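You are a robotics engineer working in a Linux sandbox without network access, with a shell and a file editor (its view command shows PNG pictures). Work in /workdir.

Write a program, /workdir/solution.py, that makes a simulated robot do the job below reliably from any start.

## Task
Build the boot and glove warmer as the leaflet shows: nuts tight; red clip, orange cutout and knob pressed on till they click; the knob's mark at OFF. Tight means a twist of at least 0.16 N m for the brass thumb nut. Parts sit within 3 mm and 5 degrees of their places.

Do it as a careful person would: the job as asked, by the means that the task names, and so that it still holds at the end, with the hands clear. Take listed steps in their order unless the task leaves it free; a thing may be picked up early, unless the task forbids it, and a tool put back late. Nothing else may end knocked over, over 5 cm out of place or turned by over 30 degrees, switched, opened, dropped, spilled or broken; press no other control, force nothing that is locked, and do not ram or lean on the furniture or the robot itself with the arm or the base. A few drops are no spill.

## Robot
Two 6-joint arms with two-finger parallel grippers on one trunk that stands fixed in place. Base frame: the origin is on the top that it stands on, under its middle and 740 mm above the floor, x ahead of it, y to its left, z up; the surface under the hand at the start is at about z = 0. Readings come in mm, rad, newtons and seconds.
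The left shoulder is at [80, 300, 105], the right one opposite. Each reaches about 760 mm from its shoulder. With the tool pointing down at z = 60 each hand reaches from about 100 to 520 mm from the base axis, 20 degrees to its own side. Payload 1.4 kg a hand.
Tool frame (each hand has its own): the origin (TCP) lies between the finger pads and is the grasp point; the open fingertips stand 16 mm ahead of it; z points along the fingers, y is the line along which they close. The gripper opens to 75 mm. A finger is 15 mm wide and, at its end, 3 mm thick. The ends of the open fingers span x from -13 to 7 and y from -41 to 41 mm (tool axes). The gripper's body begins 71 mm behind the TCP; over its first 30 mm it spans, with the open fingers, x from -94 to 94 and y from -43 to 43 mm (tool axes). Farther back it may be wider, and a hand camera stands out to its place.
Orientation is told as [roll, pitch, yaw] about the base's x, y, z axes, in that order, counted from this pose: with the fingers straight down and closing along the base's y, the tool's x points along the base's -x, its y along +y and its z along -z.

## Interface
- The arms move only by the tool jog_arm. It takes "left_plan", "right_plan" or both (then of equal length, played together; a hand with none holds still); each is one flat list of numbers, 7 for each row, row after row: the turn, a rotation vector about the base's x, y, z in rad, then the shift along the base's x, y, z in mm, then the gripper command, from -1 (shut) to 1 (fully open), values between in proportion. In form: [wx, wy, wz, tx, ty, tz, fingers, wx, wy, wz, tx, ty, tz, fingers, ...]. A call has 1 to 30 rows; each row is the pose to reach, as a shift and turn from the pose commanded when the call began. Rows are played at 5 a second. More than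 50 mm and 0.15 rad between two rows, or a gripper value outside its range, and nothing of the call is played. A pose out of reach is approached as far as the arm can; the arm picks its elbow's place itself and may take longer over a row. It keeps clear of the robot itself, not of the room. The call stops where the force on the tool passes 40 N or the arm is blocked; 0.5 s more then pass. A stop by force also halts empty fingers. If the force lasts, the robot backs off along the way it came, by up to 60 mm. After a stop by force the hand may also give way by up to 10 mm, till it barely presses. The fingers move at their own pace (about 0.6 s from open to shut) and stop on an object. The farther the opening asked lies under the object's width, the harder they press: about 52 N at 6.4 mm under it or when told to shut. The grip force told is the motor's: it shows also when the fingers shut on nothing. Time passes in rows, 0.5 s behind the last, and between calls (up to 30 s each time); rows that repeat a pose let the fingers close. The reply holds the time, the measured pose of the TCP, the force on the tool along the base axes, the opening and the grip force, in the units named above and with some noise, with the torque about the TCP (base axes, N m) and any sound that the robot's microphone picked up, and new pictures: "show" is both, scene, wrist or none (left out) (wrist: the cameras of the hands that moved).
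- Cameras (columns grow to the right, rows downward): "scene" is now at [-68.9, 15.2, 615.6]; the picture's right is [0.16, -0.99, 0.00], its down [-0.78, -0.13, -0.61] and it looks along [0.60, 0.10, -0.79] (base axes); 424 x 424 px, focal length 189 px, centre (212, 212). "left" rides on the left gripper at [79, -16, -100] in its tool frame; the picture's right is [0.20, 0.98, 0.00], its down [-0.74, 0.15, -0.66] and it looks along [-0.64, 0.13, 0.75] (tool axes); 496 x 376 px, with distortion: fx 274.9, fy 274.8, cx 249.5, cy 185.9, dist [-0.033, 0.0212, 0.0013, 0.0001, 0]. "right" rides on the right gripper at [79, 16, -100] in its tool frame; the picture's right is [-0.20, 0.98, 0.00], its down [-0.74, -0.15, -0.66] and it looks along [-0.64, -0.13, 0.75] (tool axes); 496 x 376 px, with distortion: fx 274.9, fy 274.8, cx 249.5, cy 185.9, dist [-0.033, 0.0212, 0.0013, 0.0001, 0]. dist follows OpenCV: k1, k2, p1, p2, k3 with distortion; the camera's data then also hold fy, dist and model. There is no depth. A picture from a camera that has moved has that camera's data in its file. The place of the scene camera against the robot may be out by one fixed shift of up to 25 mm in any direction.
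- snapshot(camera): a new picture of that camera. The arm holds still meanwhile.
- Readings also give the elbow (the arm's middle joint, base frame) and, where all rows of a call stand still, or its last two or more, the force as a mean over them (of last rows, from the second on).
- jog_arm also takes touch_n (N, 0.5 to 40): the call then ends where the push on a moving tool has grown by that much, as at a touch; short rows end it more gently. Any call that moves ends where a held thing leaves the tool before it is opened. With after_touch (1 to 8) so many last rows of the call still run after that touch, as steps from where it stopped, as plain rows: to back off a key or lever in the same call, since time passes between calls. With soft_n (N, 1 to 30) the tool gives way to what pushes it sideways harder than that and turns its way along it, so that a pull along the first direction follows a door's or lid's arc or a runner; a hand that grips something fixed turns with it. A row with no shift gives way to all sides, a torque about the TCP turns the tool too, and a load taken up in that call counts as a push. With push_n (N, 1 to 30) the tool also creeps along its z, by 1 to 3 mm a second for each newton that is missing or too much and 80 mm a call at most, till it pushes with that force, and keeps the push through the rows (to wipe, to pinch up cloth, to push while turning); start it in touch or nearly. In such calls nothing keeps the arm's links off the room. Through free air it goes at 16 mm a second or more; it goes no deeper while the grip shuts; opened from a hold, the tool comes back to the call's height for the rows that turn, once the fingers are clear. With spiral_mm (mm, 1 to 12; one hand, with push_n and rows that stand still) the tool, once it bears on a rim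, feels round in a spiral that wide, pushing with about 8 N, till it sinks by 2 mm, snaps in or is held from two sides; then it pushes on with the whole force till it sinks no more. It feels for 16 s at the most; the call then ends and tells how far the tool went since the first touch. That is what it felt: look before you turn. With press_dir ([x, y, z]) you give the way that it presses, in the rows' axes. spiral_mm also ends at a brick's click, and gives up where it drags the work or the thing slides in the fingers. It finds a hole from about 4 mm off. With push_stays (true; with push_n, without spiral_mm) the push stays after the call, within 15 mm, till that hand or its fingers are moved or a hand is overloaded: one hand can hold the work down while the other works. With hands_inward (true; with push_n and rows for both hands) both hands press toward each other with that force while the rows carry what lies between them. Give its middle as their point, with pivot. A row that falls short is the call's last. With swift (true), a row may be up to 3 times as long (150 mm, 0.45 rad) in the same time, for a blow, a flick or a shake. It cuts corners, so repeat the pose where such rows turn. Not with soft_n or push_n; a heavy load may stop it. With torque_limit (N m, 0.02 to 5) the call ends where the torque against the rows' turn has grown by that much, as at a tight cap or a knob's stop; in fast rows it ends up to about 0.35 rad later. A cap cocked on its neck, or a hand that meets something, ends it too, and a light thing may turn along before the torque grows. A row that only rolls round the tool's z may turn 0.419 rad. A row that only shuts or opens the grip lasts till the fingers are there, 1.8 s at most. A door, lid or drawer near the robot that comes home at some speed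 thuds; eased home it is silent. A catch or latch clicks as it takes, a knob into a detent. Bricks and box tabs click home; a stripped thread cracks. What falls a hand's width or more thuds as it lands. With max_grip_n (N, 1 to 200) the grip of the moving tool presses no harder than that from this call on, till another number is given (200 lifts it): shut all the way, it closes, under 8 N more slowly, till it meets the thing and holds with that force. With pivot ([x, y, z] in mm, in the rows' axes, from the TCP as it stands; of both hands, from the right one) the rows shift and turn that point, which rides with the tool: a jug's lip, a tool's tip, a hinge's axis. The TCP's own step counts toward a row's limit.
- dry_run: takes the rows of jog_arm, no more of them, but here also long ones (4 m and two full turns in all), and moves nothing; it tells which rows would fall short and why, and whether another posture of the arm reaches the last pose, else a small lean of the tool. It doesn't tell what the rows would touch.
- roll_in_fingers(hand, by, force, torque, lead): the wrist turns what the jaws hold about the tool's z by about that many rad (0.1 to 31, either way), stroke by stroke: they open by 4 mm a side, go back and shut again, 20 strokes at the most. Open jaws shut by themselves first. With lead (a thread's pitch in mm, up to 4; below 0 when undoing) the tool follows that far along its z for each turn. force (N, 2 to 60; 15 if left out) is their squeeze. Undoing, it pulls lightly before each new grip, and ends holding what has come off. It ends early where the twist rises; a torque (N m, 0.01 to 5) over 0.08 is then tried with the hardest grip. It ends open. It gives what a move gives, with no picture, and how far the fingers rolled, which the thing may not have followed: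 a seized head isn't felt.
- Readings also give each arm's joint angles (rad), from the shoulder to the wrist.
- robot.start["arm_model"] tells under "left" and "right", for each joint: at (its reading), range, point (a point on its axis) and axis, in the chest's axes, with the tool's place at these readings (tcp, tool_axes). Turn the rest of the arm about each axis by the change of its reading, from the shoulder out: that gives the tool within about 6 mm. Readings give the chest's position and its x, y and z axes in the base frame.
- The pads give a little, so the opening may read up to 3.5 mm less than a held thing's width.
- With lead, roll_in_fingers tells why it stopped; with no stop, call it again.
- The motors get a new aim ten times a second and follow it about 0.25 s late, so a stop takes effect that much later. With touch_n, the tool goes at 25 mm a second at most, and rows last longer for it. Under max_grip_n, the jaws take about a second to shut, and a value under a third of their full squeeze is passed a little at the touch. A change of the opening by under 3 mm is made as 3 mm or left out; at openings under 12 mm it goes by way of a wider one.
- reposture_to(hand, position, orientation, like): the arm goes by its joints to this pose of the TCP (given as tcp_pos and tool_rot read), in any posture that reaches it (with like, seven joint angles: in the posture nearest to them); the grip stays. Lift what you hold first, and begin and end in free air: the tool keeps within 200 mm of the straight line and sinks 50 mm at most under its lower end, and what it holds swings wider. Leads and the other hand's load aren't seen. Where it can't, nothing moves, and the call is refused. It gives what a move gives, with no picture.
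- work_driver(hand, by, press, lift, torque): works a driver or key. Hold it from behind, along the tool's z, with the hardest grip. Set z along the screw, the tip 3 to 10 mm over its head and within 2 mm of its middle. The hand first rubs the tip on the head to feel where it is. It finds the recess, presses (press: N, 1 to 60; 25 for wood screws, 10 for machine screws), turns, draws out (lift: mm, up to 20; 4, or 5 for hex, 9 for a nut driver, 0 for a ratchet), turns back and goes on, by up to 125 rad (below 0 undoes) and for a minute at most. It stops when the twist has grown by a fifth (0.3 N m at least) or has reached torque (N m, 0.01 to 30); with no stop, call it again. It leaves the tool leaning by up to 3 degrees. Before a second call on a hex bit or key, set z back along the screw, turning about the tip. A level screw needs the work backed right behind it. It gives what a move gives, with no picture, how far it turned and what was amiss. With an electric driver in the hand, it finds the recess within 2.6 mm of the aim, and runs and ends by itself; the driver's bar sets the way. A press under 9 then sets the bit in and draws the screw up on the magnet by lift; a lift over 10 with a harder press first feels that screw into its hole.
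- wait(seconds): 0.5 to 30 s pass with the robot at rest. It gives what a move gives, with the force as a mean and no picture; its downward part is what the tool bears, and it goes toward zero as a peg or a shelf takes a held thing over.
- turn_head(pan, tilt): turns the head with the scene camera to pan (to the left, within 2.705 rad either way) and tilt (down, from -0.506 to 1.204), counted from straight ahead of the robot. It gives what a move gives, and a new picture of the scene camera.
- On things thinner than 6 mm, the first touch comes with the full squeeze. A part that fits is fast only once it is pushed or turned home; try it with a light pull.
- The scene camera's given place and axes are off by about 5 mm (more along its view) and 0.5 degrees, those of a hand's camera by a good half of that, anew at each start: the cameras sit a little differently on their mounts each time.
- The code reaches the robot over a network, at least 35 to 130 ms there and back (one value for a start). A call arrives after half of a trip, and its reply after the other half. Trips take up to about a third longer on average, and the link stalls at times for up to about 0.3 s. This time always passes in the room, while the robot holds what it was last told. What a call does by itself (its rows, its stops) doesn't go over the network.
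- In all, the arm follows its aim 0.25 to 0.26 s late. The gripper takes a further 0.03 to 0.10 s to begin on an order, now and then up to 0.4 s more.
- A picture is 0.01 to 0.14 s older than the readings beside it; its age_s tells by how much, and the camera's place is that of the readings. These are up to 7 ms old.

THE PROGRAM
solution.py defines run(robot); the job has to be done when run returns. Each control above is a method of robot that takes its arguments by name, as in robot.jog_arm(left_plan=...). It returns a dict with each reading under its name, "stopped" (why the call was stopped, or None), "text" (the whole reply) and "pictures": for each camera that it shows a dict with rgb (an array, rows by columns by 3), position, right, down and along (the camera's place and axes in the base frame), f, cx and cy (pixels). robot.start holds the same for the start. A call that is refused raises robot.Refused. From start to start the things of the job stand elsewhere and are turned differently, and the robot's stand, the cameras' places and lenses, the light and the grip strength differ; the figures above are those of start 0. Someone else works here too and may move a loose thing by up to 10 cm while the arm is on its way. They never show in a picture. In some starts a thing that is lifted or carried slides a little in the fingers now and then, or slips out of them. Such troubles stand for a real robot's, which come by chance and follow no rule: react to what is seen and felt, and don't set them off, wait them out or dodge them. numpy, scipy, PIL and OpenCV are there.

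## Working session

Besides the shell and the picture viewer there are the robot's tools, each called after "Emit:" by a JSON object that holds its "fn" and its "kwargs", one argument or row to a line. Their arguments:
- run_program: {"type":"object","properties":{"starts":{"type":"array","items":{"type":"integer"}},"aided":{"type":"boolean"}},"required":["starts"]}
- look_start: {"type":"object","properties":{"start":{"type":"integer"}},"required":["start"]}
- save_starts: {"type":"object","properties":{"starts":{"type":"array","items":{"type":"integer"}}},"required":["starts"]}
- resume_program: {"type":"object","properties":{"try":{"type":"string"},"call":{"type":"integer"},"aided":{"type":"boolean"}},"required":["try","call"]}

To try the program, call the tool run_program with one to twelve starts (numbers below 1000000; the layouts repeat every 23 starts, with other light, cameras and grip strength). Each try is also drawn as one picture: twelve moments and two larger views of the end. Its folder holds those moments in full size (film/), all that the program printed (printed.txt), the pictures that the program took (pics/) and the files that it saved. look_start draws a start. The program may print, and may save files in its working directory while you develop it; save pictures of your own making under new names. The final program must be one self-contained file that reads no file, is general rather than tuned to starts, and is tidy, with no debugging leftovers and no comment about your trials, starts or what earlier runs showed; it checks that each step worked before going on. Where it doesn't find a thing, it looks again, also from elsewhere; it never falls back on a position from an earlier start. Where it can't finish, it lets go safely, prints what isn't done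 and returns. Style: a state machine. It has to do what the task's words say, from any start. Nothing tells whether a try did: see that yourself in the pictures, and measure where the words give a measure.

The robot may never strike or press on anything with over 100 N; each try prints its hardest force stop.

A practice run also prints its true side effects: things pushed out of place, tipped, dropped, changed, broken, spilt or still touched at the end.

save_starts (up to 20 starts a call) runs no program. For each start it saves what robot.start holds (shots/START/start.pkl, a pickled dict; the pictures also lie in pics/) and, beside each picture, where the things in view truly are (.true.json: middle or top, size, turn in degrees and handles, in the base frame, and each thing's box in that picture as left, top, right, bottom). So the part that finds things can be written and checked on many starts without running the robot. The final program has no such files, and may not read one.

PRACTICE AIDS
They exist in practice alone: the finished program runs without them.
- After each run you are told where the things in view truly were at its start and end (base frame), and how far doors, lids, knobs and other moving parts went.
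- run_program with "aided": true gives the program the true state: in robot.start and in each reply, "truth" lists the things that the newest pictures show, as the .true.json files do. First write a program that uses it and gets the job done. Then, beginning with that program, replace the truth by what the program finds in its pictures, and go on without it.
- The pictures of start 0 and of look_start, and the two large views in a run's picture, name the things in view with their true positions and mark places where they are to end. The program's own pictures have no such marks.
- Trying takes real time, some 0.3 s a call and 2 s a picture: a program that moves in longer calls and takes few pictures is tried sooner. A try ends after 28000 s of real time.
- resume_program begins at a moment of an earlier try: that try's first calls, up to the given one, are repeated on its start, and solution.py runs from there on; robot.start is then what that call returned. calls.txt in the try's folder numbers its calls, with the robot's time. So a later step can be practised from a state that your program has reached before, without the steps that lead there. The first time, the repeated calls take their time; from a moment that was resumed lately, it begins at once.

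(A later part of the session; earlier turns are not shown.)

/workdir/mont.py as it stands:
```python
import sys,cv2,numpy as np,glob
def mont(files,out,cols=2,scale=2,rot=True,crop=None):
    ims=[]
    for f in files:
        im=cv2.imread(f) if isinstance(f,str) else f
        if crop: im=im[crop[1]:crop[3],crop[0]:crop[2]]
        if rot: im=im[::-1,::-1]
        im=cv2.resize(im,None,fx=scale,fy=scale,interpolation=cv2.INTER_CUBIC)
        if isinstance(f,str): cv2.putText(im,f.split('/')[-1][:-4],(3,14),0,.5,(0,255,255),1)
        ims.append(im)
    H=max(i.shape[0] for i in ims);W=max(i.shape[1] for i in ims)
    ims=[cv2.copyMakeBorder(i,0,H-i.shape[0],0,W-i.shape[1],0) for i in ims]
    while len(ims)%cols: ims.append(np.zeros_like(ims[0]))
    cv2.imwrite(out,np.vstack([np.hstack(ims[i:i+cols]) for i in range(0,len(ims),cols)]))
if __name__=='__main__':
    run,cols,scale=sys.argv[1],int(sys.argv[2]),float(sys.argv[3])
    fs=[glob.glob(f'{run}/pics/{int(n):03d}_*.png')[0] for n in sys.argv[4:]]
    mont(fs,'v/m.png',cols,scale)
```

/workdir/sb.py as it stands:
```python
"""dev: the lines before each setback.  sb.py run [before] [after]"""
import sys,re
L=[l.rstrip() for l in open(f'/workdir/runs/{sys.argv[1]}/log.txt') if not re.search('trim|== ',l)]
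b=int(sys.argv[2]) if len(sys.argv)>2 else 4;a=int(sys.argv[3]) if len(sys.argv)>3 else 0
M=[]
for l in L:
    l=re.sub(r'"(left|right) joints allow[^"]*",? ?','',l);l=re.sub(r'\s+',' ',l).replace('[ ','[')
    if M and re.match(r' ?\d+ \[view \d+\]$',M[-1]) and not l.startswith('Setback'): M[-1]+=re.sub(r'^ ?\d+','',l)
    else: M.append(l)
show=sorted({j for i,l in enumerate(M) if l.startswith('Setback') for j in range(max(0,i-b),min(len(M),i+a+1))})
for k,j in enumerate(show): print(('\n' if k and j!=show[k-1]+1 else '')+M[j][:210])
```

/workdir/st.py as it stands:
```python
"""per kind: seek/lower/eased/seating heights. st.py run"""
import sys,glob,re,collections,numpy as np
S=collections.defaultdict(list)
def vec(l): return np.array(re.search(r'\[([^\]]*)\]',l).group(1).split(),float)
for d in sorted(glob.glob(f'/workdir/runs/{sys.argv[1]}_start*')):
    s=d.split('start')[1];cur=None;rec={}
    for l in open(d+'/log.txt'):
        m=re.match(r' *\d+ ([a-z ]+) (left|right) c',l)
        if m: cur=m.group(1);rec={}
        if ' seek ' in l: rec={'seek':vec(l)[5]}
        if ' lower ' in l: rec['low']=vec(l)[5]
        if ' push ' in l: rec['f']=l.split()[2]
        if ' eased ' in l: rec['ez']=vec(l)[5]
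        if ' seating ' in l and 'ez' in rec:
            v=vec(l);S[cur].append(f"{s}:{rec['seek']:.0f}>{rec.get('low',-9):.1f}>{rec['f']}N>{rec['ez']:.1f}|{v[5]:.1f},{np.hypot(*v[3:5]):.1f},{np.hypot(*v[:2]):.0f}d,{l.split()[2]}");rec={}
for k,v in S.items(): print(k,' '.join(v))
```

```bash
cd /workdir && for s in 16 10; do echo "=== $s"; python3 sb.py 018_start$s 3 1 | grep -v STOP | cut -c1-180; done; cat i2.py
```

```text
=== 16
 602 closed 26.9 30 [0.1 -0. 0.1 0.7 -0.2 -0.9]
 603 [view 313] hold 0.72 68 [0.1 0.1 -0. -0.4 -0.1 -0.1]
Setback: the left arm was stopped: stopped in row 7 (left hand): the held thing left the tool; the commanded pose is now the measured one
 611 [view 319] [view 321]

 634 found 4 views [('thumb nut', array([99., -214., 14.]))]
 634 thumb nut left c6.7 w30 t38>38 [7. -449. -0.]>[0. 108. 72.] hold[5. -0. 21.]
 649 [view 333] near ['41/0.48/0.42', '57/0.45/0.57', '71/0.47/0.72', '116/0.48/0.48', '120/0.37/0.49', '0/0.31/0.40'] [-88.5 16.5 -0. -21.1 -29.7 14.5]
Setback: the thumb nut has moved
 649 thumb nut left c8.0 w30 t39>53 [-15. -478. 15.]>[0. 108. 72.] hold[-9. -0. 19.]
 654 [view 335] near ['-0/0.13/-0.88', '-0/0.18/-0.98', '-0/0.13/-0.97', '1014/0.71/0.69', '0/0.28/0.35', '601/0.42/0.64'] [88.5 -16.5 0. 23.2 30. -14.5]
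Setback: the thumb nut has moved
 664 [view 340] [view 343]

 695 [view 355] found 7 views [('yellow nozzle', array([-42., -387., 32.])), ('yellow nozzle', array([-140., -400., 32.])), ('thumb nut', array([6., -449., 8.]))]
 695 thumb nut left c7.2 w30 t38>38 [6. -449. 0.]>[0. 108. 72.] hold[5. -0. 21.]
 709 [view 359] near ['26/0.48/0.84', '0/0.48/0.59', '0/0.46/0.96', '0/0.34/0.40', '110/0.38/0.50', '0/0.24/0.44'] [-40.4 -80.4 0. 6. -10.6 14.3]
Setback: the thumb nut has moved
 709 thumb nut right c12.1 w30 t10>8 [12. -460. 14.]>[-123. -214. 20.] hold[-11. -0. 14.]
 725 [view 363] near ['0/0.22/0.47', '0/0.32/0.86', '0/0.33/0.93', '1502/0.84/0.99', '1110/0.54/0.93', '811/0.41/0.98'] [40.4 80.4 0. -6.1 11.1 -14.3]
Setback: the thumb nut has moved
 725 thumb nut left c6.8 w30 t37>38 [6. -449. 0.]>[0. 108. 72.] hold[5. -0. 21.]
 736 [view 366] near ['0/0.00/0.00', '0/0.24/0.45', '161/0.53/0.48', '0/0.26/0.40'] [-40.4 -91.8 -0. 14. -17. 17. ]
Setback: the thumb nut has moved
 743 [view 370] [view 373]

 774 [view 385] found 7 views [('yellow nozzle', array([-42., -386., 32.])), ('yellow nozzle', array([-140., -400., 32.])), ('thumb nut', array([6., -449., 8.]))]
 774 thumb nut left c6.7 w30 t38>38 [6. -449. -0.]>[0. 108. 72.] hold[5. -0. 21.]
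 788 [view 389] near ['0/0.47/0.00', '0/0.47/0.00', '0/0.47/0.00', '0/0.30/0.45', '119/0.36/0.42', '0/0.29/0.40'] [-87.9 -19.4 0. 5.6 -22.2 14.4]
Setback: the thumb nut has moved
 790 thumb nut left c7.4 w30 t45>45 [11. -471. 14.]>[0. 108. 72.] hold[-9. -0. 17.]
 794 [view 392] near ['-0/0.23/-0.08', '0/0.33/0.19', '-0/0.25/-0.17', '936/0.64/0.87', '0/0.31/0.60', '614/0.41/0.91'] [87.9 19.4 0. -5.2 20.2 -14.4]
Setback: the thumb nut has moved
 794 thumb nut right c8.0 w30 t7>8 [6. -451. 0.]>[-190. -210. 0.] hold[-3. -0. 23.]

Fitted the thumb nut.
 1066 thumb nut right c13.8 w30 t45>45 [99. -214. 22.]>[-190. -218. 14.] hold[6. -0. 3.]
 1092 [view 514] near ['-0/0.56/-0.45', '-0/0.56/-0.45', '-0/0.56/-0.47', '-0/0.35/-0.22', '-0/0.33/-0.08', '-0/0.53/-0.44'] [-0.4 -0.4 -0. -0.6 0.4 -0.4]
Setback: the thumb nut isn't where it was
 1097 [view 517] [view 519]

Fitted the short pipe.
 1566 long pipe left c4.0 w32 t22>23 [-249. 375. 1.]>[42. 50. 72.] hold[51. -0. 128.]
 1575 [view 749] near ['-0/0.17/-0.52', '-0/0.18/-0.50', '-0/0.19/-0.51', '-0/0.11/-0.17', '0/0.26/0.71'] [-0.4 -0.2 0. 1.6 0.2 -0.1]
Setback: the long pipe isn't where it was
 1579 [view 752] [view 754]

 1692 [view 817] case 0.7 62 [0.1 -0.4 -0.1 1.5 -0.3 -0.5] sight 0.84 46
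 1692 under 0.7 49 [0. -0.1 0.1 0. -0.1 -0.1]
 1692 seating 0.75 85 [-0.5 0.7 -0. -0.1 0.2 16.7]
Setback: the long pipe doesn't sit right
 1694 long pipe left c4.2 w32 t23>23 [42. -54. 72.]>[41. -54. 72.] hold[43. -0. 108.]
=== 10
Fitted the heater.
 366 red clip left c4.4 w16 t8>8 [132. -143. 6.]>[0. 62. 50.] hold[-0. -0. 22.]
 372 [view 180] near ['-0/0.02/-1.00', '-0/0.10/-1.00', '-0/0.10/-1.00', '-0/0.13/-1.00', '-0/0.09/-1.00', '-0/0.06/-0.99'] [-0. 0. -0. 1.1 0.7 0. ]
Setback: the red clip isn't where it was
 377 [view 183] [view 185]

 647 [view 331] hold 0.7 80 [-0.1 -0.4 0.1 0.5 0.2 -0.3]
 647 thumb nut left c4.5 w30 t38>38 [-16. -444. 29.]>[0. 108. 72.] hold[11. 0. 22.]
Setback: the left arm was stopped: stopped in row 5 (left hand): the held thing left the tool; the commanded pose is now the measured one
 657 [view 337] [view 340]

 1415 [view 676] case 0.83 444 [-0.1 -0.3 0.3 -0.1 -0.5 -0.3] sight 0.89 217
 1415 under 0.84 358 [-0.1 0.1 0. -0. 0. 0.1]
 1415 seating 0.66 166 [-0. 0.6 -0. 0.4 -0.3 12. ]
Setback: the long pipe doesn't sit right
 1417 long pipe left c4.0 w32 t22>23 [42. 49. 71.]>[41. 50. 72.] hold[43. -0. 108.]

 1475 [view 707] hold 0.9 108 [-0.2 0.1 -0.5 -0.6 1.8 -0.1]
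 1477 down [-0.2 -0.1 -0. -0.4 0.7 -1. ]
 1480 [view 712] near ['-0/0.92/-0.07', '-0/0.93/-0.07', '-0/0.92/-0.02', '-0/0.31/-0.08', '0/0.19/0.42'] [-0. 0. -0. 0.4 1.7 -0.2]
Setback: the long pipe isn't where it was
 1490 [view 716] [view 719]
import pickle,numpy as np,collections
np.set_printoptions(precision=1,suppress=True,linewidth=200)
R=pickle.load(open('/tmp/i1a.pkl','rb'))+pickle.load(open('/tmp/i1b.pkl','rb'))
K=collections.defaultdict(list)
for run,n,first,k,r in R:
    f,s,t=r[0]
    K[k].append([f[0],f[1],np.linalg.norm(f[3][:3]),np.linalg.norm(f[3][3:]),*f[3][[1,3,5]]])
    if s[1]>f[1]+.1 or t[1]>f[1]+.13: print(run[9:],n,k[:8],'F' if first else ' ',f'{f[0]:.2f}/{f[1]:.2f} n{f[2]} {f[3][[1,3,5]]} shift {s[1]:.2f} {s[3][[1,3,5]]} rot {t[1]:.2f} {t[3][[1,3,5]]}')
for k,v in K.items(): print(k,len(v),np.median(v,0).round(2).tolist())
```

```bash
cd /workdir && python3 vw.py 018_start8 300 304 306 308 018_start13 203 234 018_start16 333 335 359 514 018_start10 712 018_start16 749 h=110 size=240 cols=6 raw=0 ahead=50; cat src/a_hue.py
```

```text
# ---------------------------------------------------------------- colours

# Each colour, lit and shaded: mean and spread of its brightness, redness and warmth (logs, against the table's wood).
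PAINTS = {
    "wood": [(0, 0, 0, 0.1, 0.03, 0.035), (-0.3, 0.03, 0.02, 0.15, 0.04, 0.05)],
    "board": [(-0.61, 0.2, -0.05, 0.13, 0.035, 0.035), (-0.95, 0.2, -0.04, 0.2, 0.05, 0.06)],
    "white": [(0.2, -0.1, -0.16, 0.15, 0.03, 0.03), (-0.25, -0.06, -0.14, 0.25, 0.04, 0.04)],
    "black": [(-0.75, -0.16, -0.25, 0.18, 0.07, 0.06), (-1.4, -0.02, -0.15, 0.28, 0.12, 0.09)],
    "blue": [(-0.45, -0.55, -0.7, 0.2, 0.14, 0.09), (-1.1, -0.55, -0.72, 0.3, 0.17, 0.13)],
    "yellow": [(-0.3, 0.07, 0.9, 0.18, 0.04, 0.25), (-0.85, 0.13, 1.1, 0.25, 0.06, 0.3)],
    "orange": [(-0.22, 0.38, 0.4, 0.15, 0.06, 0.15), (-0.75, 0.55, 0.75, 0.25, 0.08, 0.2)],
    "red": [(-0.5, 0.65, -0.2, 0.2, 0.18, 0.07), (-1.3, 0.95, -0.12, 0.3, 0.25, 0.1)],
    "green": [(-0.35, -0.6, 0.27, 0.15, 0.15, 0.08), (-0.85, -0.48, 0.33, 0.25, 0.2, 0.14)],
    "copper": [(-0.4, 0.19, 0.07, 0.13, 0.05, 0.04), (-1.1, 0.34, 0.23, 0.2, 0.06, 0.09),
               (-0.3, 0.13, -0.04, 0.1, 0.025, 0.03)],
    "brass": [(-0.36, -0.05, 0.28, 0.28, 0.1, 0.08), (-1.1, 0.26, 0.55, 0.35, 0.12, 0.22)]}
COLOURS = [*PAINTS, "silver", "any"]
TONES = np.array([[1 / 3, 1, 0], [1 / 3, -1, 1], [1 / 3, 0, -1]], np.float32)
WOOD_TONE = np.array([5.2, 0.09, 0.16])


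def agreement():
    """How much a pixel speaks for a surface: by the colours of the surface, the pixel and what lies behind.

    A pixel that what lies behind explains just as well is left out (NaN).
    """
    index = COLOURS.index
    table = np.eye(len(COLOURS)) * 1.3 - 0.3
    table[index("any")] = 0.6
    table[:, :2] = -1
    for surface, pixels, worth in (
            ("white", ["black"], 0), ("black", ["white", "board"], -0.2), ("copper", ["board", "wood"], -0.4),
            ("brass", ["copper", "yellow"], 0.4), ("yellow", ["brass"], 0.4), ("green", ["brass", "white"], 0.3),
            ("blue", ["black"], 0), ("silver", COLOURS, -0.05), ("silver", ["orange"], -1),
            ("silver", ["white", "black", "copper", "blue"], 0.8)):
        table[index(surface), [index(pixel) for pixel in pixels]] = worth
    table = np.repeat(table[..., None], len(COLOURS), 2)
    for behind in range(2, len(COLOURS)):
        explained = (table[behind, :, 0] >= 0) & (np.arange(len(COLOURS)) >= 2)
        table[:, explained, behind] = np.nan
    table[:, :, index("any")] = np.nan
    return table


AGREEMENT = agreement()
```

View /workdir/v/m.png

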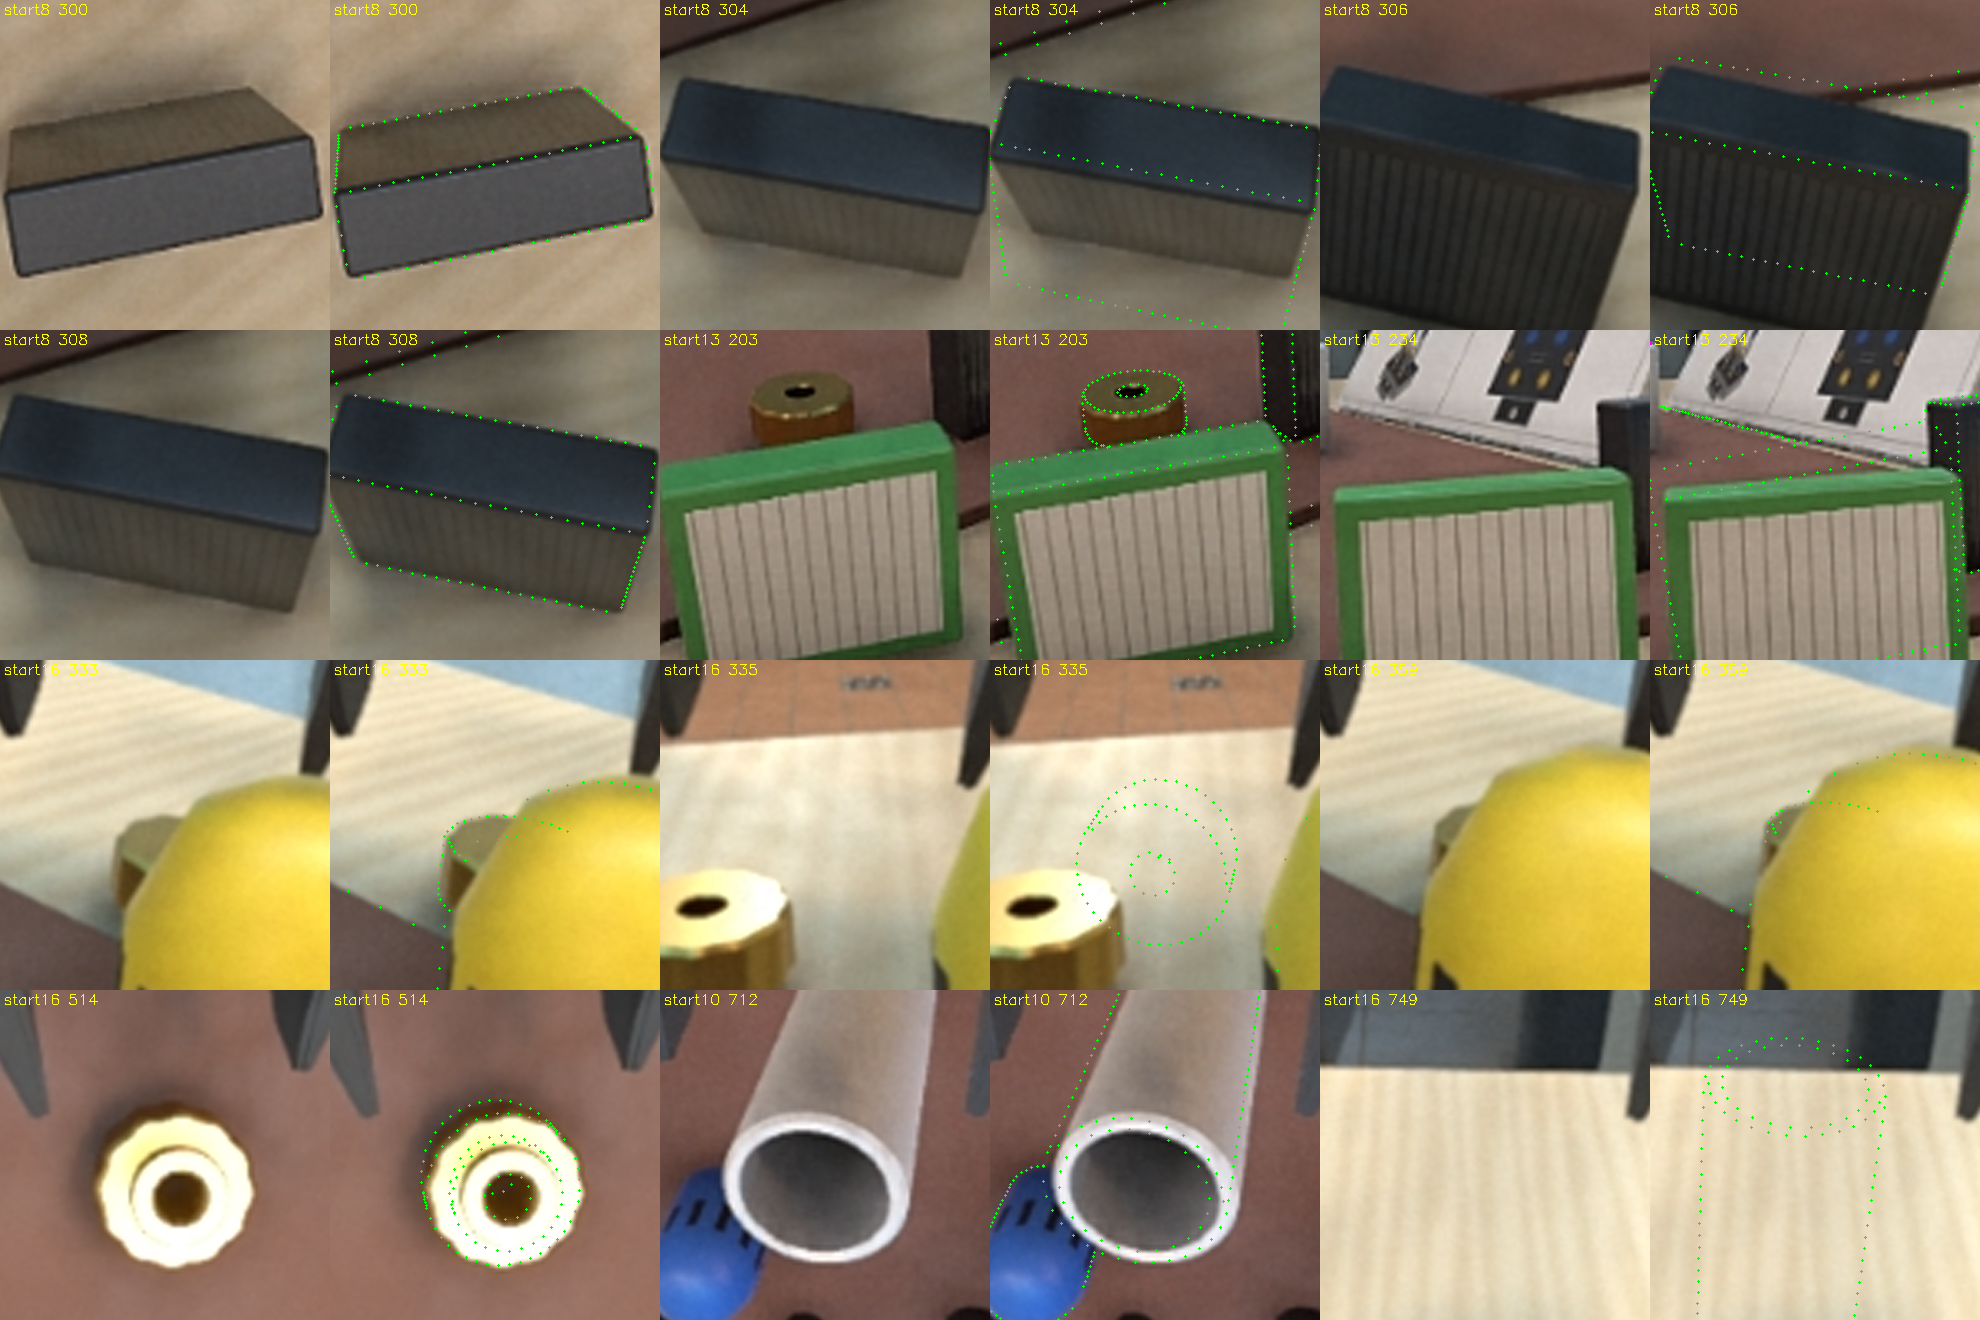

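```bash
cd /workdir && awk '$1>=1375 && $1<=1480' runs/018_start10/log.txt | grep -v "trim\|==\|view\|case\|under" | cut -c1-130 | sed 's/  */ /g'; echo;  awk '$1>=1640 && $1<=1730' runs/018_start16/log.txt | grep -v "trim\|==\|view\|case\|under" | cut -c1-130 | sed 's/  */ /g'; python3 st.py 018
```

```text
 1381 hold 0.86 116 [ 0.4 0.1 0.5 0.2 -1.2 0.5]
 1386 hold 0.85 116 [ 0.2 0.1 0.3 0.1 -0.6 0.4]
 1390 hover [ 0.1 0.3 0. -1.9 1.8 22.9] [0. 0. 0.]
 1393 seek [ 0.9 0.4 0.1 -2.2 3.8 13.9] [-1.2 -1.9 3.3]
 1395 lower [ 0.2 0.1 0.5 -0.9 1.4 9.9] [ 0.4 0.8 10.1]
 1397 lower [-0.2 -0.1 0.9 0.4 0.1 8.5] [-0.7 1.7 9.2]
 1399 lower [-0.3 -0.1 0.5 0.4 -0.2 8.2] [ 0.4 1.8 10. ]
 1400 push 8 [-0.6 0.5 0.4 0.2 -0.5 8.3] [1.3 3. 8.5] []
 1402 push 12 [-0.2 0.4 0.3 -0.3 0.2 6.8] [ 2. 2.9 13.2] []
 1404 push 12 [-0.2 0.4 0.3 -0.6 0.3 5.6] [ 2.7 1.4 11.7] []
 1406 push 16 [ 0.4 1.1 0.2 -1.6 1.9 -2.1] [ 2.3 1.4 12.7] []
 1408 push 16 [ 0.5 0.9 0.3 -1.6 2.1 -3.4] [-0.6 -0.8 13.3] []
 1410 push 20 [ 0.6 1.2 0.2 -2.4 3.1 -4.2] [ 2.2 0.7 17.5] []
 1411 eased [-0.1 0.2 -0. 1.2 -1.3 0.6] [-0.4 2.2 1.1]
 1415 seating 0.66 166 [-0. 0.6 -0. 0.4 -0.3 12. ]
 1417 long pipe left c4.0 w32 t22>23 [42. 49. 71.]>[41. 50. 72.] hold[ 43. -0. 108.]
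 1431 near ['1534/0.73/1.00', '1710/0.82/1.00', '1738/0.82/1.00', '0/0.25/0.88', '0/0.23/0.66'] [ 0.9 1.2 -0. -0.8 2.7 0.1]
 1438 closed 30.2 32 [-0.1 0.1 -0.1 0.3 -0.2 -0.2]
 1438 hold 0.67 104 [-0.1 0.1 0. 0.2 0.5 -1.3]
 1440 push 8 [ 0.2 0.5 -0. -1.2 -1.1 -1.2] [ 2.3 -1.1 8.9] []
 1442 push 8 [ 0.1 0.3 0.2 -1. -0.7 -1.2] [3.2 0. 8.7] []
 1444 push 12 [ 0.1 0.6 0.4 -1.6 -1.1 -1.5] [ 2.4 0.9 11.3] []
 1446 push 16 [ 0.1 0.7 0.2 -2.7 -0.5 -2.6] [ 0.3 -1.2 14. ] []
 1448 push 20 [ 0.1 0.9 0.2 -4. -0.4 -3.2] [-0.2 0.4 17.4] []
 1449 eased [-0. 0.2 0.3 -0.3 -0.6 -0.2] [2.7 0. 1.9]
 1452 seating 0.84 146 [-0.1 0.3 -0. -0. -0. -0.3]
 1452 long pipe left c10.3 w32 t25>68 [332. 379. 16.]>[-70. 315. 6.] hold[-127. -0. 62.]
 1459 near ['2785/0.86/0.81', '2785/0.86/0.81', '2079/0.71/0.64', '0/0.18/0.59', '2276/0.74/0.70'] [ 0. 0. 0.2 0.6 0.2 -0.
 1466 closed 31.0 32 [-0.2 0.1 0.1 0.2 -1.2 -1.5]
 1467 hold 0.81 108 [-0.2 0. -0.5 -0.8 1.8 0. ]
 1475 hold 0.9 108 [-0.2 0.1 -0.5 -0.6 1.8 -0.1]
 1477 down [-0.2 -0.1 -0. -0.4 0.7 -1. ]
 1480 near ['-0/0.92/-0.07', '-0/0.93/-0.07', '-0/0.92/-0.02', '-0/0.31/-0.08', '0/0.19/0.42'] [-0. 0. -0. 0.4 1.7 -0.2]

 1645 near ['5257/0.79/0.99', '5208/0.80/1.00', '5459/0.84/0.99', '0/0.31/0.74', '4719/0.64/0.99'] [-0.2 0.8 0. 1.8 -1. -0.
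 1650 closed 30.6 32 [ 0.1 0. -0.1 0.6 0.6 -0.2]
 1651 hold 0.92 60 [ 0.1 0.8 -0.1 1.3 -0.3 -2. ]
 1661 hold 0.8 60 [-0. 0.6 0. 1. 0.1 -1.4]
 1666 hold 0.86 60 [ 0. 0.7 -0. 1. 0. -1.3]
 1666 hover [-0.1 0.3 -0.2 -0. -1.5 22.5] [0. 0. 0.]
 1669 seek [-0. 0.6 -0.1 -1.1 -1.1 13.8] [-0.1 1.4 3.7]
 1671 lower [-0.3 -0.2 0.2 0.2 -0.4 10. ] [-0.2 -1.1 8.4]
 1673 lower [-0.4 -0.5 0.1 0.4 -0.1 7.9] [ 0.6 -0.6 9.1]
 1675 lower [-0.4 -0.5 -0. 0.6 0.1 5.6] [ 1.1 -1. 9.8]
 1677 lower [-0.3 -0.5 -0.1 0.4 -0.4 4.7] [ 0.3 -1.6 9.6]
 1678 push 8 [-0.1 -0.1 0.1 0.2 -0.7 4.6] [ 1.9 -3.3 9.6] []
 1680 push 12 [-0. 0.4 0.2 -1.5 -0.9 0.1] [1.1 1.1 9.3] []
 1682 push 12 [-0.1 0.3 0.1 -1.1 -1.2 -2.4] [ 0.7 -0.2 9.7] []
 1684 push 12 [-0. 0.5 0.1 -1.6 -1. -2.4] [1. 1.2 9.3] []
 1686 push 16 [-0. 0.7 -0.1 -2.6 -0.8 -3.3] [ 2.5 -1.8 15.3] []
 1687 push 20 [ 0.1 0.9 -0.2 -3.3 -0.7 -4.1] [ 0.4 0.2 19. ] []
 1689 eased [-0. -0.2 0.1 1.4 -0.7 -0.2] [-1.1 1.9 -1.1]
 1692 seating 0.75 85 [-0.5 0.7 -0. -0.1 0.2 16.7]
 1694 long pipe left c4.2 w32 t23>23 [ 42. -54. 72.]>[ 41. -54. 72.] hold[ 43. -0. 108.]
 1700 near ['1581/0.74/0.98', '1524/0.78/0.98', '1657/0.78/1.00', '1178/0.41/0.92', '1027/0.38/1.00'] [ 0.2 0.6 0. -2.1 -1.5 
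 1704 closed 30.6 32 [ 0. -0. 0.2 0.2 0.3 -0.4]
 1704 hold 0.65 100 [-0.6 0.2 0.2 -0.1 1.1 -0.5]
 1707 push 8 [ 0.4 0.1 0.2 -1.2 0.4 -1. ] [ 2.4 -1.6 7.4] []
 1708 push 12 [ 0.4 0.5 0.3 -1.6 0.4 -1.4] [ 1.4 -0.3 11.9] []
 1710 push 16 [ 0.4 0.6 0.4 -1.9 0.8 -1.9] [ 2.4 -1. 15.5] []
 1712 push 20 [ 0.6 1. 0.2 -4. 1.6 -3.3] [ 2.8 -1.6 18.7] []
 1714 eased [-0. 0.1 0.1 -0.7 -1.1 0.2] [ 1.8 -0.8 2.1]
 1717 seating 0.8 145 [ 0.1 0.6 -0. -0. -0.1 -0.6]
 1717 yellow nozzle left c4.5 w34 t22>23 [-140. -400. 6.]>[-42. 51. 146.] hold[ 9. -0. 27.]
 1724 near ['3009/0.80/0.86', '3164/0.81/0.90', '3042/0.81/0.86', '3147/0.80/0.90', '2148/0.49/0.92'] [-0.1 -0.1 -0. -0.2 -0.7 
 1730 closed 33.0 34 [ 0.7 0.3 0.1 -0.9 2.7 -1.7]Traceback (most recent call last):
  File "/workdir/st.py", line 15, in <module>
    v=vec(l);S[cur].append(f"{s}:{rec['seek']:.0f}>{rec.get('low',-9):.1f}>{rec['f']}N>{rec['ez']:.1f}|{v[5]:.1f},{np.hypot(*v[3:5]):.1f},{np.hypot(*v[:2]):.0f}d,{l.split()[2]}");rec={}
                                  ~~~^^^^^^^^
KeyError: 'seek'
```

```bash
cd /workdir && python3 vw.py 018_start10 676 018_start16 817 h=130 size=400 cols=4 raw=1 ahead=60; sed -i "s/S\[cur\].append(f\"{s}:{rec\['seek'\]:.0f}/S[cur].append(f\"{s}:{rec.get('seek',-9):.0f}/" st.py; python3 st.py 018
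```

```text
orange cutout 0:1>0.6>12N>0.2|-0.2,0.1,0d,0.86 10:5>0.1>20N>-0.8|-0.1,0.1,0d,0.86 11:5>0.7>20N>-0.0|-0.7,0.1,0d,0.79 12:3>0.8>36N>-0.7|-0.3,0.1,0d,0.87 13:2>0.3>16N>-0.5|-0.2,0.1,0d,0.87 16:4>0.4>16N>-0.5|-0.3,0.1,1d,0.8 19:6>0.3>20N>-0.5|-0.1,0.0,0d,0.78 21:7>-1.0>16N>-1.6|-0.3,0.1,1d,0.88 6:4>0.8>20N>-0.3|-0.6,0.1,0d,0.85 7:3>0.4>16N>-0.8|-0.4,0.1,1d,0.84 8:4>0.5>20N>-0.4|-0.4,0.1,0d,0.85 9:3>-0.4>16N>-1.0|0.4,0.1,1d,0.69
fan wheel 0:24>-0.4>8N>-0.3|-0.5,0.2,1d,0.67 10:28>-0.1>8N>-0.1|-0.3,0.3,1d,0.7 11:29>0.2>8N>0.1|0.6,0.5,0d,0.66 12:28>0.2>8N>0.3|0.1,0.4,0d,0.68 13:28>-0.7>8N>-0.6|0.1,0.3,0d,0.66 16:28>0.1>8N>0.2|0.4,0.5,0d,0.58 19:28>0.1>8N>-0.0|0.1,0.2,1d,0.64 21:27>-0.0>8N>-0.2|-0.3,0.4,1d,0.72 6:28>-0.1>8N>0.2|0.0,0.1,0d,0.69 7:29>0.8>8N>0.6|0.3,0.1,0d,0.63 8:29>-0.1>8N>-0.1|-0.3,0.1,1d,0.65 9:27>0.0>8N>0.0|-0.3,0.1,1d,0.62
heater 0:9>-1.0>8N>-1.1|-0.4,0.4,0d,0.87 10:10>0.0>8N>-0.3|0.0,0.5,1d,0.88 11:11>-0.4>8N>-0.4|-0.6,0.1,1d,0.9 12:14>1.2>8N>0.6|-0.5,0.3,0d,0.91 13:11>-0.2>8N>-0.2|-0.4,0.4,0d,0.94 16:8>-0.0>8N>-0.0|-0.2,0.1,2d,0.87 19:11>0.5>8N>0.6|0.1,0.1,0d,0.83 21:9>-0.2>8N>-0.7|-0.6,0.5,0d,0.9 6:10>-0.2>8N>-0.0|-0.3,0.3,0d,0.95 7:12>-0.5>8N>-0.5|-0.6,0.2,0d,0.9 8:13>-0.5>8N>-0.6|-0.4,0.3,0d,0.95 9:8>0.1>8N>0.1|-0.6,0.1,0d,0.86
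red clip 0:1>1.5>16N>0.1|0.1,0.0,1d,0.6 10:1>1.3>12N>0.2|0.1,0.1,1d,0.74 11:1>0.7>16N>-0.5|-0.2,0.1,1d,0.59 12:2>0.2>16N>-0.2|-0.0,0.2,1d,0.64 13:2>1.2>16N>0.2|0.0,0.0,2d,0.79 16:2>1.5>16N>0.3|-0.0,0.1,2d,0.81 19:3>0.7>16N>-0.3|0.0,0.1,1d,0.69 21:1>1.1>12N>0.1|-0.1,0.1,1d,0.77 6:2>1.4>16N>0.2|-0.1,0.0,1d,0.79 7:2>0.9>16N>-0.2|-0.2,0.2,2d,0.76 8:1>0.6>16N>-0.6|-0.4,0.0,2d,0.77 9:1>0.9>16N>-0.1|0.1,0.3,1d,0.67
dust filter 0:10>0.1>8N>0.6|-0.2,0.3,1d,0.88 10:2>0.2>8N>0.9|0.1,0.4,1d,0.78 12:12>0.5>8N>0.4|-0.2,0.3,0d,0.82 13:8>1.2>8N>1.3|-0.2,0.3,1d,0.87 16:7>-0.8>8N>-1.2|0.2,0.3,1d,0.83 19:7>-0.2>8N>0.1|0.2,0.1,0d,0.86 21:10>0.0>8N>0.3|-0.2,0.1,0d,0.91 6:11>-0.0>8N>0.2|-0.2,0.6,0d,0.84 7:12>0.8>8N>0.8|-0.1,0.0,1d,0.86 8:11>0.1>8N>0.5|0.3,0.4,1d,0.82 9:11>0.1>8N>-0.1|-0.4,0.1,2d,0.84
charcoal filter 0:9>0.5>8N>0.1|-0.8,0.3,1d,0.66 10:4>-1.3>8N>0.8|-0.4,0.4,0d,0.79 12:6>-1.7>8N>-1.2|-0.8,0.2,0d,0.89 13:10>-0.2>8N>1.5|0.2,0.1,1d,0.74 16:7>-0.6>8N>-0.2|-0.3,0.2,0d,0.75 19:6>-1.4>8N>-1.3|-0.4,0.2,0d,0.62 21:10>-0.1>8N>-0.2|-0.8,0.3,0d,0.86 6:8>-1.5>8N>0.8|-0.3,0.1,0d,0.81 7:4>-0.8>8N>0.5|-0.4,0.2,0d,0.83 8:9>-1.1>8N>-1.3|-1.4,0.1,1d,0.83 9:10>-0.7>8N>-0.6|0.2,0.2,1d,0.67
deck 0:9>-0.4>4N>0.3|-0.1,0.2,0d,0.75 10:15>0.0>4N>0.1|0.4,0.2,0d,0.78 12:14>0.2>4N>0.7|0.8,1.2,0d,0.78 13:15>0.3>4N>0.6|0.7,1.4,0d,0.79 16:13>0.2>4N>0.8|0.4,0.2,0d,0.74 19:12>0.6>4N>0.7|0.7,0.7,0d,0.66 21:13>0.6>4N>0.6|0.4,0.7,0d,0.74 6:16>0.1>4N>0.4|0.6,0.9,0d,0.79 7:14>0.2>4N>0.4|0.6,0.6,0d,0.76 8:14>5.4>4N>6.0|0.8,1.2,0d,0.77 9:14>0.5>4N>0.6|-0.1,0.8,0d,0.75
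knob 0:6>2.6>16N>1.6|0.1,0.4,1d,0.77 10:8>0.1>20N>-0.9|-0.3,0.1,0d,0.76 12:7>1.2>20N>0.3|1.3,0.2,0d,0.76 13:7>2.3>16N>1.4|0.9,0.2,0d,0.74 16:8>2.6>16N>1.9|0.6,0.2,0d,0.72 19:7>1.0>16N>-0.2|1.0,0.3,1d,0.83 21:8>0.3>20N>-0.9|-0.5,0.4,0d,0.78 6:6>1.9>16N>1.0|1.3,0.2,0d,0.76 7:7>1.5>16N>0.5|1.0,0.2,0d,0.76 8:7>2.7>16N>1.7|1.1,0.1,0d,0.76 9:5>2.3>20N>1.1|1.3,0.2,1d,0.82
thumb nut 0:12>6.4>4N>7.5|8.0,0.3,1d,0.78 0:13>7.5>4N>8.4|8.4,0.3,1d,0.71 10:13>7.1>4N>7.7|8.0,0.2,0d,0.72 10:15>6.4>4N>7.2|7.7,0.5,1d,0.64 12:16>7.1>4N>7.8|8.0,0.9,1d,0.72 12:12>6.4>4N>7.1|7.5,1.1,1d,0.74 13:14>7.4>4N>8.2|8.5,0.6,1d,0.78 13:10>8.5>4N>10.0|9.2,0.7,1d,0.86 16:13>5.8>4N>6.5|8.1,0.6,1d,0.61 16:13>5.1>4N>5.5|4.0,0.7,2d,0.72 19:13>5.5>4N>6.3|8.0,0.0,1d,0.73 19:14>6.1>4N>6.8|7.5,0.4,1d,0.81 21:12>6.6>4N>7.2|7.1,0.4,1d,0.8 21:14>7.7>4N>8.1|7.3,0.3,0d,0.84 6:12>7.2>4N>7.6|8.7,0.4,1d,0.76 6:7>6.4>4N>6.6|8.5,1.0,2d,0.8 7:15>7.8>4N>8.2|8.4,0.4,1d,0.71 7:8>6.6>4N>7.9|8.0,1.0,1d,0.76 8:14>7.0>4N>7.6|8.7,0.9,2d,0.81 8:6>5.9>4N>6.7|7.5,1.1,2d,0.76 9:13>6.5>4N>8.1|7.9,0.2,1d,0.73 9:14>6.8>4N>7.5|8.5,0.3,1d,0.72
short pipe 0:14>3.6>20N>0.2|0.0,0.1,0d,0.9 0:15>5.3>20N>0.0|0.0,0.2,1d,0.81 10:16>0.9>20N>-0.5|-1.2,0.1,1d,0.83 10:15>7.1>20N>0.5|0.3,0.1,0d,0.84 12:16>4.7>20N>-0.9|-0.6,0.1,0d,0.87 12:16>4.4>20N>0.1|-0.2,0.1,0d,0.89 13:15>2.8>20N>-0.2|-0.3,0.0,0d,0.87 13:16>11.5>20N>1.2|0.3,0.1,1d,0.91 16:16>9.5>20N>-1.0|-0.7,0.1,0d,0.79 16:14>0.6>20N>0.3|0.3,0.2,2d,0.75 19:16>11.9>20N>-0.5|-0.3,0.1,0d,0.82 19:16>6.9>20N>0.6|-0.4,0.2,0d,0.79 21:17>12.5>20N>0.9|-0.2,0.1,1d,0.82 21:16>12.0>20N>0.2|0.5,0.1,1d,0.87 6:14>0.3>20N>-0.3|-0.6,0.0,0d,0.89 6:18>10.6>20N>0.7|0.8,0.1,0d,0.81 7:17>11.3>20N>-0.1|-0.9,0.1,0d,0.75 7:16>11.1>20N>-0.3|-1.0,0.1,0d,0.76 8:16>8.3>20N>-1.0|-0.4,0.1,0d,0.89 8:16>5.0>20N>0.3|-0.7,0.1,0d,0.8 9:16>11.4>20N>0.8|0.1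,0.1,1d,0.88 9:15>11.8>20N>0.4|0.2,0.1,0d,0.87
long pipe 0:13>1.8>20N>0.3|0.1,0.1,0d,0.81 0:13>8.5>20N>0.6|0.5,0.1,0d,0.83 10:14>8.2>20N>0.6|12.0,0.5,1d,0.66 10:-9>-9.0>20N>-0.2|-0.3,0.0,0d,0.84 10:14>4.0>20N>-0.1|-0.7,0.1,0d,0.8 12:15>11.9>20N>-0.3|-0.3,0.1,0d,0.81 12:14>3.5>20N>-0.0|-0.4,0.2,0d,0.84 13:15>3.9>20N>-0.2|0.2,0.1,0d,0.77 13:15>9.2>20N>-0.5|-0.7,0.2,1d,0.92 16:15>11.1>20N>0.3|-0.0,0.2,0d,0.74 16:14>4.7>20N>-0.2|16.7,0.2,1d,0.75 16:-9>-9.0>20N>0.2|-0.6,0.1,1d,0.8 19:15>3.1>20N>0.0|-0.3,0.1,0d,0.77 19:13>2.8>20N>0.3|-0.1,0.2,0d,0.9 21:14>10.5>20N>0.5|1.6,0.1,2d,0.88 21:14>1.5>20N>-0.4|-0.5,0.0,0d,0.81 6:14>10.8>20N>0.3|-0.1,0.0,0d,0.78 6:14>9.2>20N>0.0|-0.2,0.1,0d,0.94 7:15>7.9>20N>-0.5|-0.3,0.1,0d,0.92 7:15>4.8>20N>-1.1|-0.2,0.0,1d,0.91 8:14>-0.3>20N>-0.2|-0.2,0.2,0d,0.77 8:13>-0.2>20N>-0.3|0.4,0.1,0d,0.92 9:15>11.4>20N>-0.4|-0.5,0.1,0d,0.84 9:14>9.6>20N>-0.3|-1.2,0.1,1d,0.84
yellow nozzle 0:4>0.2>16N>1.9|0.6,0.1,1d,0.81 0:9>-0.7>16N>-0.4|-0.7,0.1,0d,0.74 10:12>-0.1>16N>0.2|0.1,0.2,1d,0.79 10:14>0.7>16N>0.8|0.8,0.4,1d,0.76 12:12>-0.0>16N>0.2|0.2,0.3,1d,0.73 12:10>0.4>16N>0.3|0.6,0.5,1d,0.72 13:11>0.2>16N>0.5|-0.5,0.5,0d,0.78 13:10>0.3>16N>0.4|0.3,0.1,1d,0.79 16:12>0.1>16N>0.5|0.1,0.3,0d,0.81 16:12>0.2>16N>0.5|-0.5,0.5,1d,0.64 19:10>0.7>16N>0.6|1.2,0.4,0d,0.7 19:8>0.2>16N>0.6|-0.3,0.4,1d,0.79 21:10>0.5>16N>0.7|-0.3,0.2,1d,0.72 21:10>0.2>16N>-0.1|0.2,0.4,0d,0.8 6:12>0.1>16N>0.2|-0.6,0.2,1d,0.81 6:8>-0.4>16N>0.0|-0.5,0.7,0d,0.75 7:13>-0.0>16N>0.3|-0.4,0.3,0d,0.75 7:10>0.6>16N>0.6|0.6,0.4,0d,0.76 8:12>0.1>16N>0.2|-0.0,0.4,0d,0.77 8:10>0.4>16N>-0.1|0.1,0.4,1d,0.75 9:7>1.3>16N>0.5|-0.8,0.3,1d,0.78 9:9>1.1>16N>0.7|0.6,0.2,1d,0.7
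blue nozzle 0:6>0.2>16N>0.1|1.3,0.4,2d,0.86 10:10>1.1>16N>1.2|1.2,0.1,1d,0.83 12:7>1.3>16N>0.6|0.6,0.4,1d,0.84 13:7>0.9>16N>0.7|1.3,0.9,1d,0.84 16:9>1.1>16N>0.8|1.0,0.1,1d,0.85 19:8>0.6>16N>0.6|0.9,0.6,1d,0.84 21:9>0.8>16N>1.1|1.0,0.1,0d,0.85 6:6>0.0>16N>0.1|-0.8,0.3,2d,0.88 7:9>1.0>16N>0.9|0.6,0.4,2d,0.8 8:7>0.8>16N>0.7|1.2,0.3,1d,0.85 9:8>1.7>16N>1.2|1.7,0.3,1d,0.86
```

View /workdir/v/m.png

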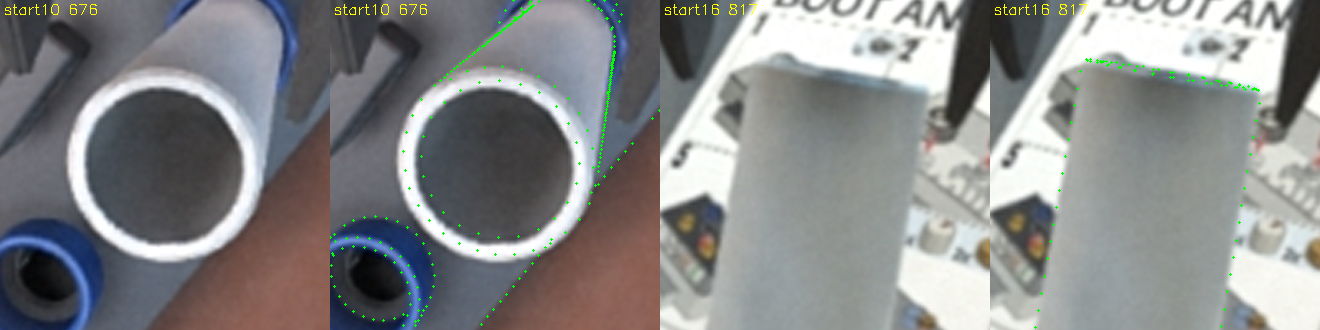

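```bash
cd /workdir && awk '/Fitted the orange/{exit} {print}' runs/018_start12/log.txt | grep -v "trim\|==\|view\|case\|under" | tail -22 | cut -c1-150 | sed 's/  */ /g'; for s in 6 7 9 12; do echo "=== $s"; python3 sb.py 018_start$s 2 2 | grep -v STOP | cut -c1-170; done
```

```text
 247 near ['602/0.77/0.72', '601/0.75/0.72', '614/0.75/0.75', '613/0.75/0.74', '366/0.40/0.72', '80/0.69/0.10'] [ 0.6 0.2 0. -0.7 -0.1 -0.2]
 252 closed 14.8 16 [ 0.1 0. -0. 0.4 -0.5 -1. ]
 253 hold 0.93 83 [ 0.2 -0.1 -0.1 -0.3 0. -0.4]
 258 hold 0.9 83 [ 0.2 -0.5 -0. -0.8 0. 0.1]
 264 hold 0.81 83 [ 0.1 -0.6 -0. -0.5 0.1 -0.4]
 267 hover [ 0. 0.4 -0.1 -1.2 0. 10.8] [0. 0. 0.]
 270 seek [-0. 0.1 -0.3 0.3 -0.1 2.8] [-0.4 0.4 -0.7]
 272 lower [-0.3 -0.5 0. 0.5 -0.6 0.9] [1.3 1.2 1.9]
 274 lower [-0.2 -0.2 0.1 0.5 -0.8 0.8] [-3.2 2.2 1.1]
 276 push 4 [-0.2 -0.3 0.1 0.2 -0.7 0.4] [-4.9 1.5 3.5] []
 278 push 8 [-0.1 0.1 -0. -0. -0.6 -0.2] [-2.9 1. 6.7] []
 279 push 12 [-0.1 -0.1 0. -0.4 -0.4 -1. ] [ 0.1 0.6 11.3] []
 281 push 16 [-0. 0.1 -0.1 -0.4 -0.5 -1.8] [-3.4 1.6 15.2] []
 283 push 20 [-0. 0.1 -0. -1.4 0.2 -2.4] [-4.5 1.9 16.4] []
 285 push 24 [ 0. 0.3 -0. -1.3 0.3 -3.1] [-4.6 0.6 19.9] []
 287 push 28 [ 0.2 0.8 -0. -3.3 0.7 -6.2] [-3.9 0.1 22.6] []
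 288 push 28 [ 0.2 0.8 -0.1 -3.1 0.4 -6.1] [-2.7 1.3 23.7] []
 290 push 32 [ 0.3 1.1 -0.1 -5.2 0.9 -8.7] [-0.9 0.8 26.4] []
 292 push 32 [ 0.4 1.1 0. -5.5 1.3 -9.1] [-4.4 1.8 23.5] []
 294 push 36 [ 0.5 1.2 -0. -5.8 1.2 -9.7] [-4. 2.7 28.4] ['heard: snap']
 295 eased [-0.1 -0.7 -0. 1. -0.9 -0.7] [-3.4 2. 0.1]
 299 seating 0.87 73 [-0.1 0.2 0. -0. -0.1 -0.3]
=== 6
 418 down [-0.2 0.3 -0.1 -0.2 -2.7 -1.5]
 421 [view 214] near ['-0/0.91/-0.20', '-0/0.91/-0.20', '-0/0.85/-0.60', '-0/0.38/-0.25', '-0/0.47/-0.60', '0/0.49/0.15'] [0.2 -0. 0.1 -0.3 -2.7 -0.1]
Setback: the dust filter isn't where it was
 427 [view 217] [view 219]
 434 [view 221] [view 226]

 698 closed 28.6 30 [0.2 0.3 0.1 -1.1 1. -1.2]
Setback: the left arm was stopped: stopped in row 5 (left hand): the held thing left the tool; the commanded pose is now the measured one
 706 [view 375] [view 377]
 713 [view 379] [view 384]
=== 7
 415 dust filter right c8.6 w56 t34>53 [201. -342. 9.]>[-205. -270. 0.] hold[-28. -0. 37.]
 426 [view 211] near ['1790/0.53/0.73', '1709/0.50/0.72', '1462/0.53/0.59', '-0/0.20/-0.20', '2747/0.82/0.99', '-0/0.26/-0.34'] [3. -3.7 1.9 3.5 0.3 -2.9]
Setback: the dust filter has moved
 426 dust filter right c9.2 w56 t38>53 [204. -341. 6.]>[-205. -270. 0.] hold[-28. -0. 37.]
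 430 [view 213] near ['2572/0.94/0.97', '1806/0.81/0.73', '2553/0.93/0.97', '-0/0.27/-0.08', '2279/0.80/0.96', '-0/0.30/-0.12'] [-0.4 0.7 -0.7 -1.4 -0.3 0.2]

 902 thumb nut right c4.8 w30 t22>23 [11. -450. 0.]>[0. -108. 72.] hold[2. -0. 22.]
 911 [view 441] near ['-0/0.15/-1.00', '-0/0.12/-1.00', '-0/0.15/-1.00', '-0/0.18/-0.94', '-0/0.00/-0.99', '-0/0.18/-0.95'] [-0.1 0.2 -0. -0.8 -1. -0.1]
Setback: the thumb nut isn't where it was
 917 [view 444] [view 446]
 925 [view 448] found 3 views [('thumb nut', array([-41., -455., 8.]))]
=== 9
 217 orange cutout right c4.2 w16 t7>8 [-75. -493. 0.]>[54. 5. 12.] hold[2. -0. 34.]
 223 [view 100] near ['-0/0.11/-0.51', '655/0.87/0.76', '319/0.45/0.57', '615/0.87/0.72', '188/0.39/0.37', '146/0.80/0.18'] [0.3 -0. -0. -10.8 -3.9 -0. ]
Setback: the orange cutout has moved
 223 orange cutout right c4.2 w16 t7>8 [-86. -497. 0.]>[54. 5. 12.] hold[2. -0. 34.]
 225 [view 102] near ['695/0.88/0.76', '650/0.88/0.72', '315/0.41/0.57', '661/0.87/0.74', '383/0.44/0.68', '210/0.77/0.26'] [0.2 0.1 0. 0.1 -0.3 -0. ]
=== 12
 656 thumb nut left c6.8 w30 t37>38 [35. -438. 1.]>[0. 108. 72.] hold[5. -0. 21.]
 665 [view 343] near ['-0/0.20/-1.00', '-0/0.19/-1.00', '-0/0.19/-1.00', '-0/0.10/-1.00', '-0/0.21/-0.99', '-0/0.09/-1.00'] [0.1 0.1 -0. -0. 0.1 0.1]
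Setback: the thumb nut isn't where it was
 675 [view 347] [view 349]
 686 [view 352] found 3 views [('thumb nut', array([-48., -474., 8.]))]
```

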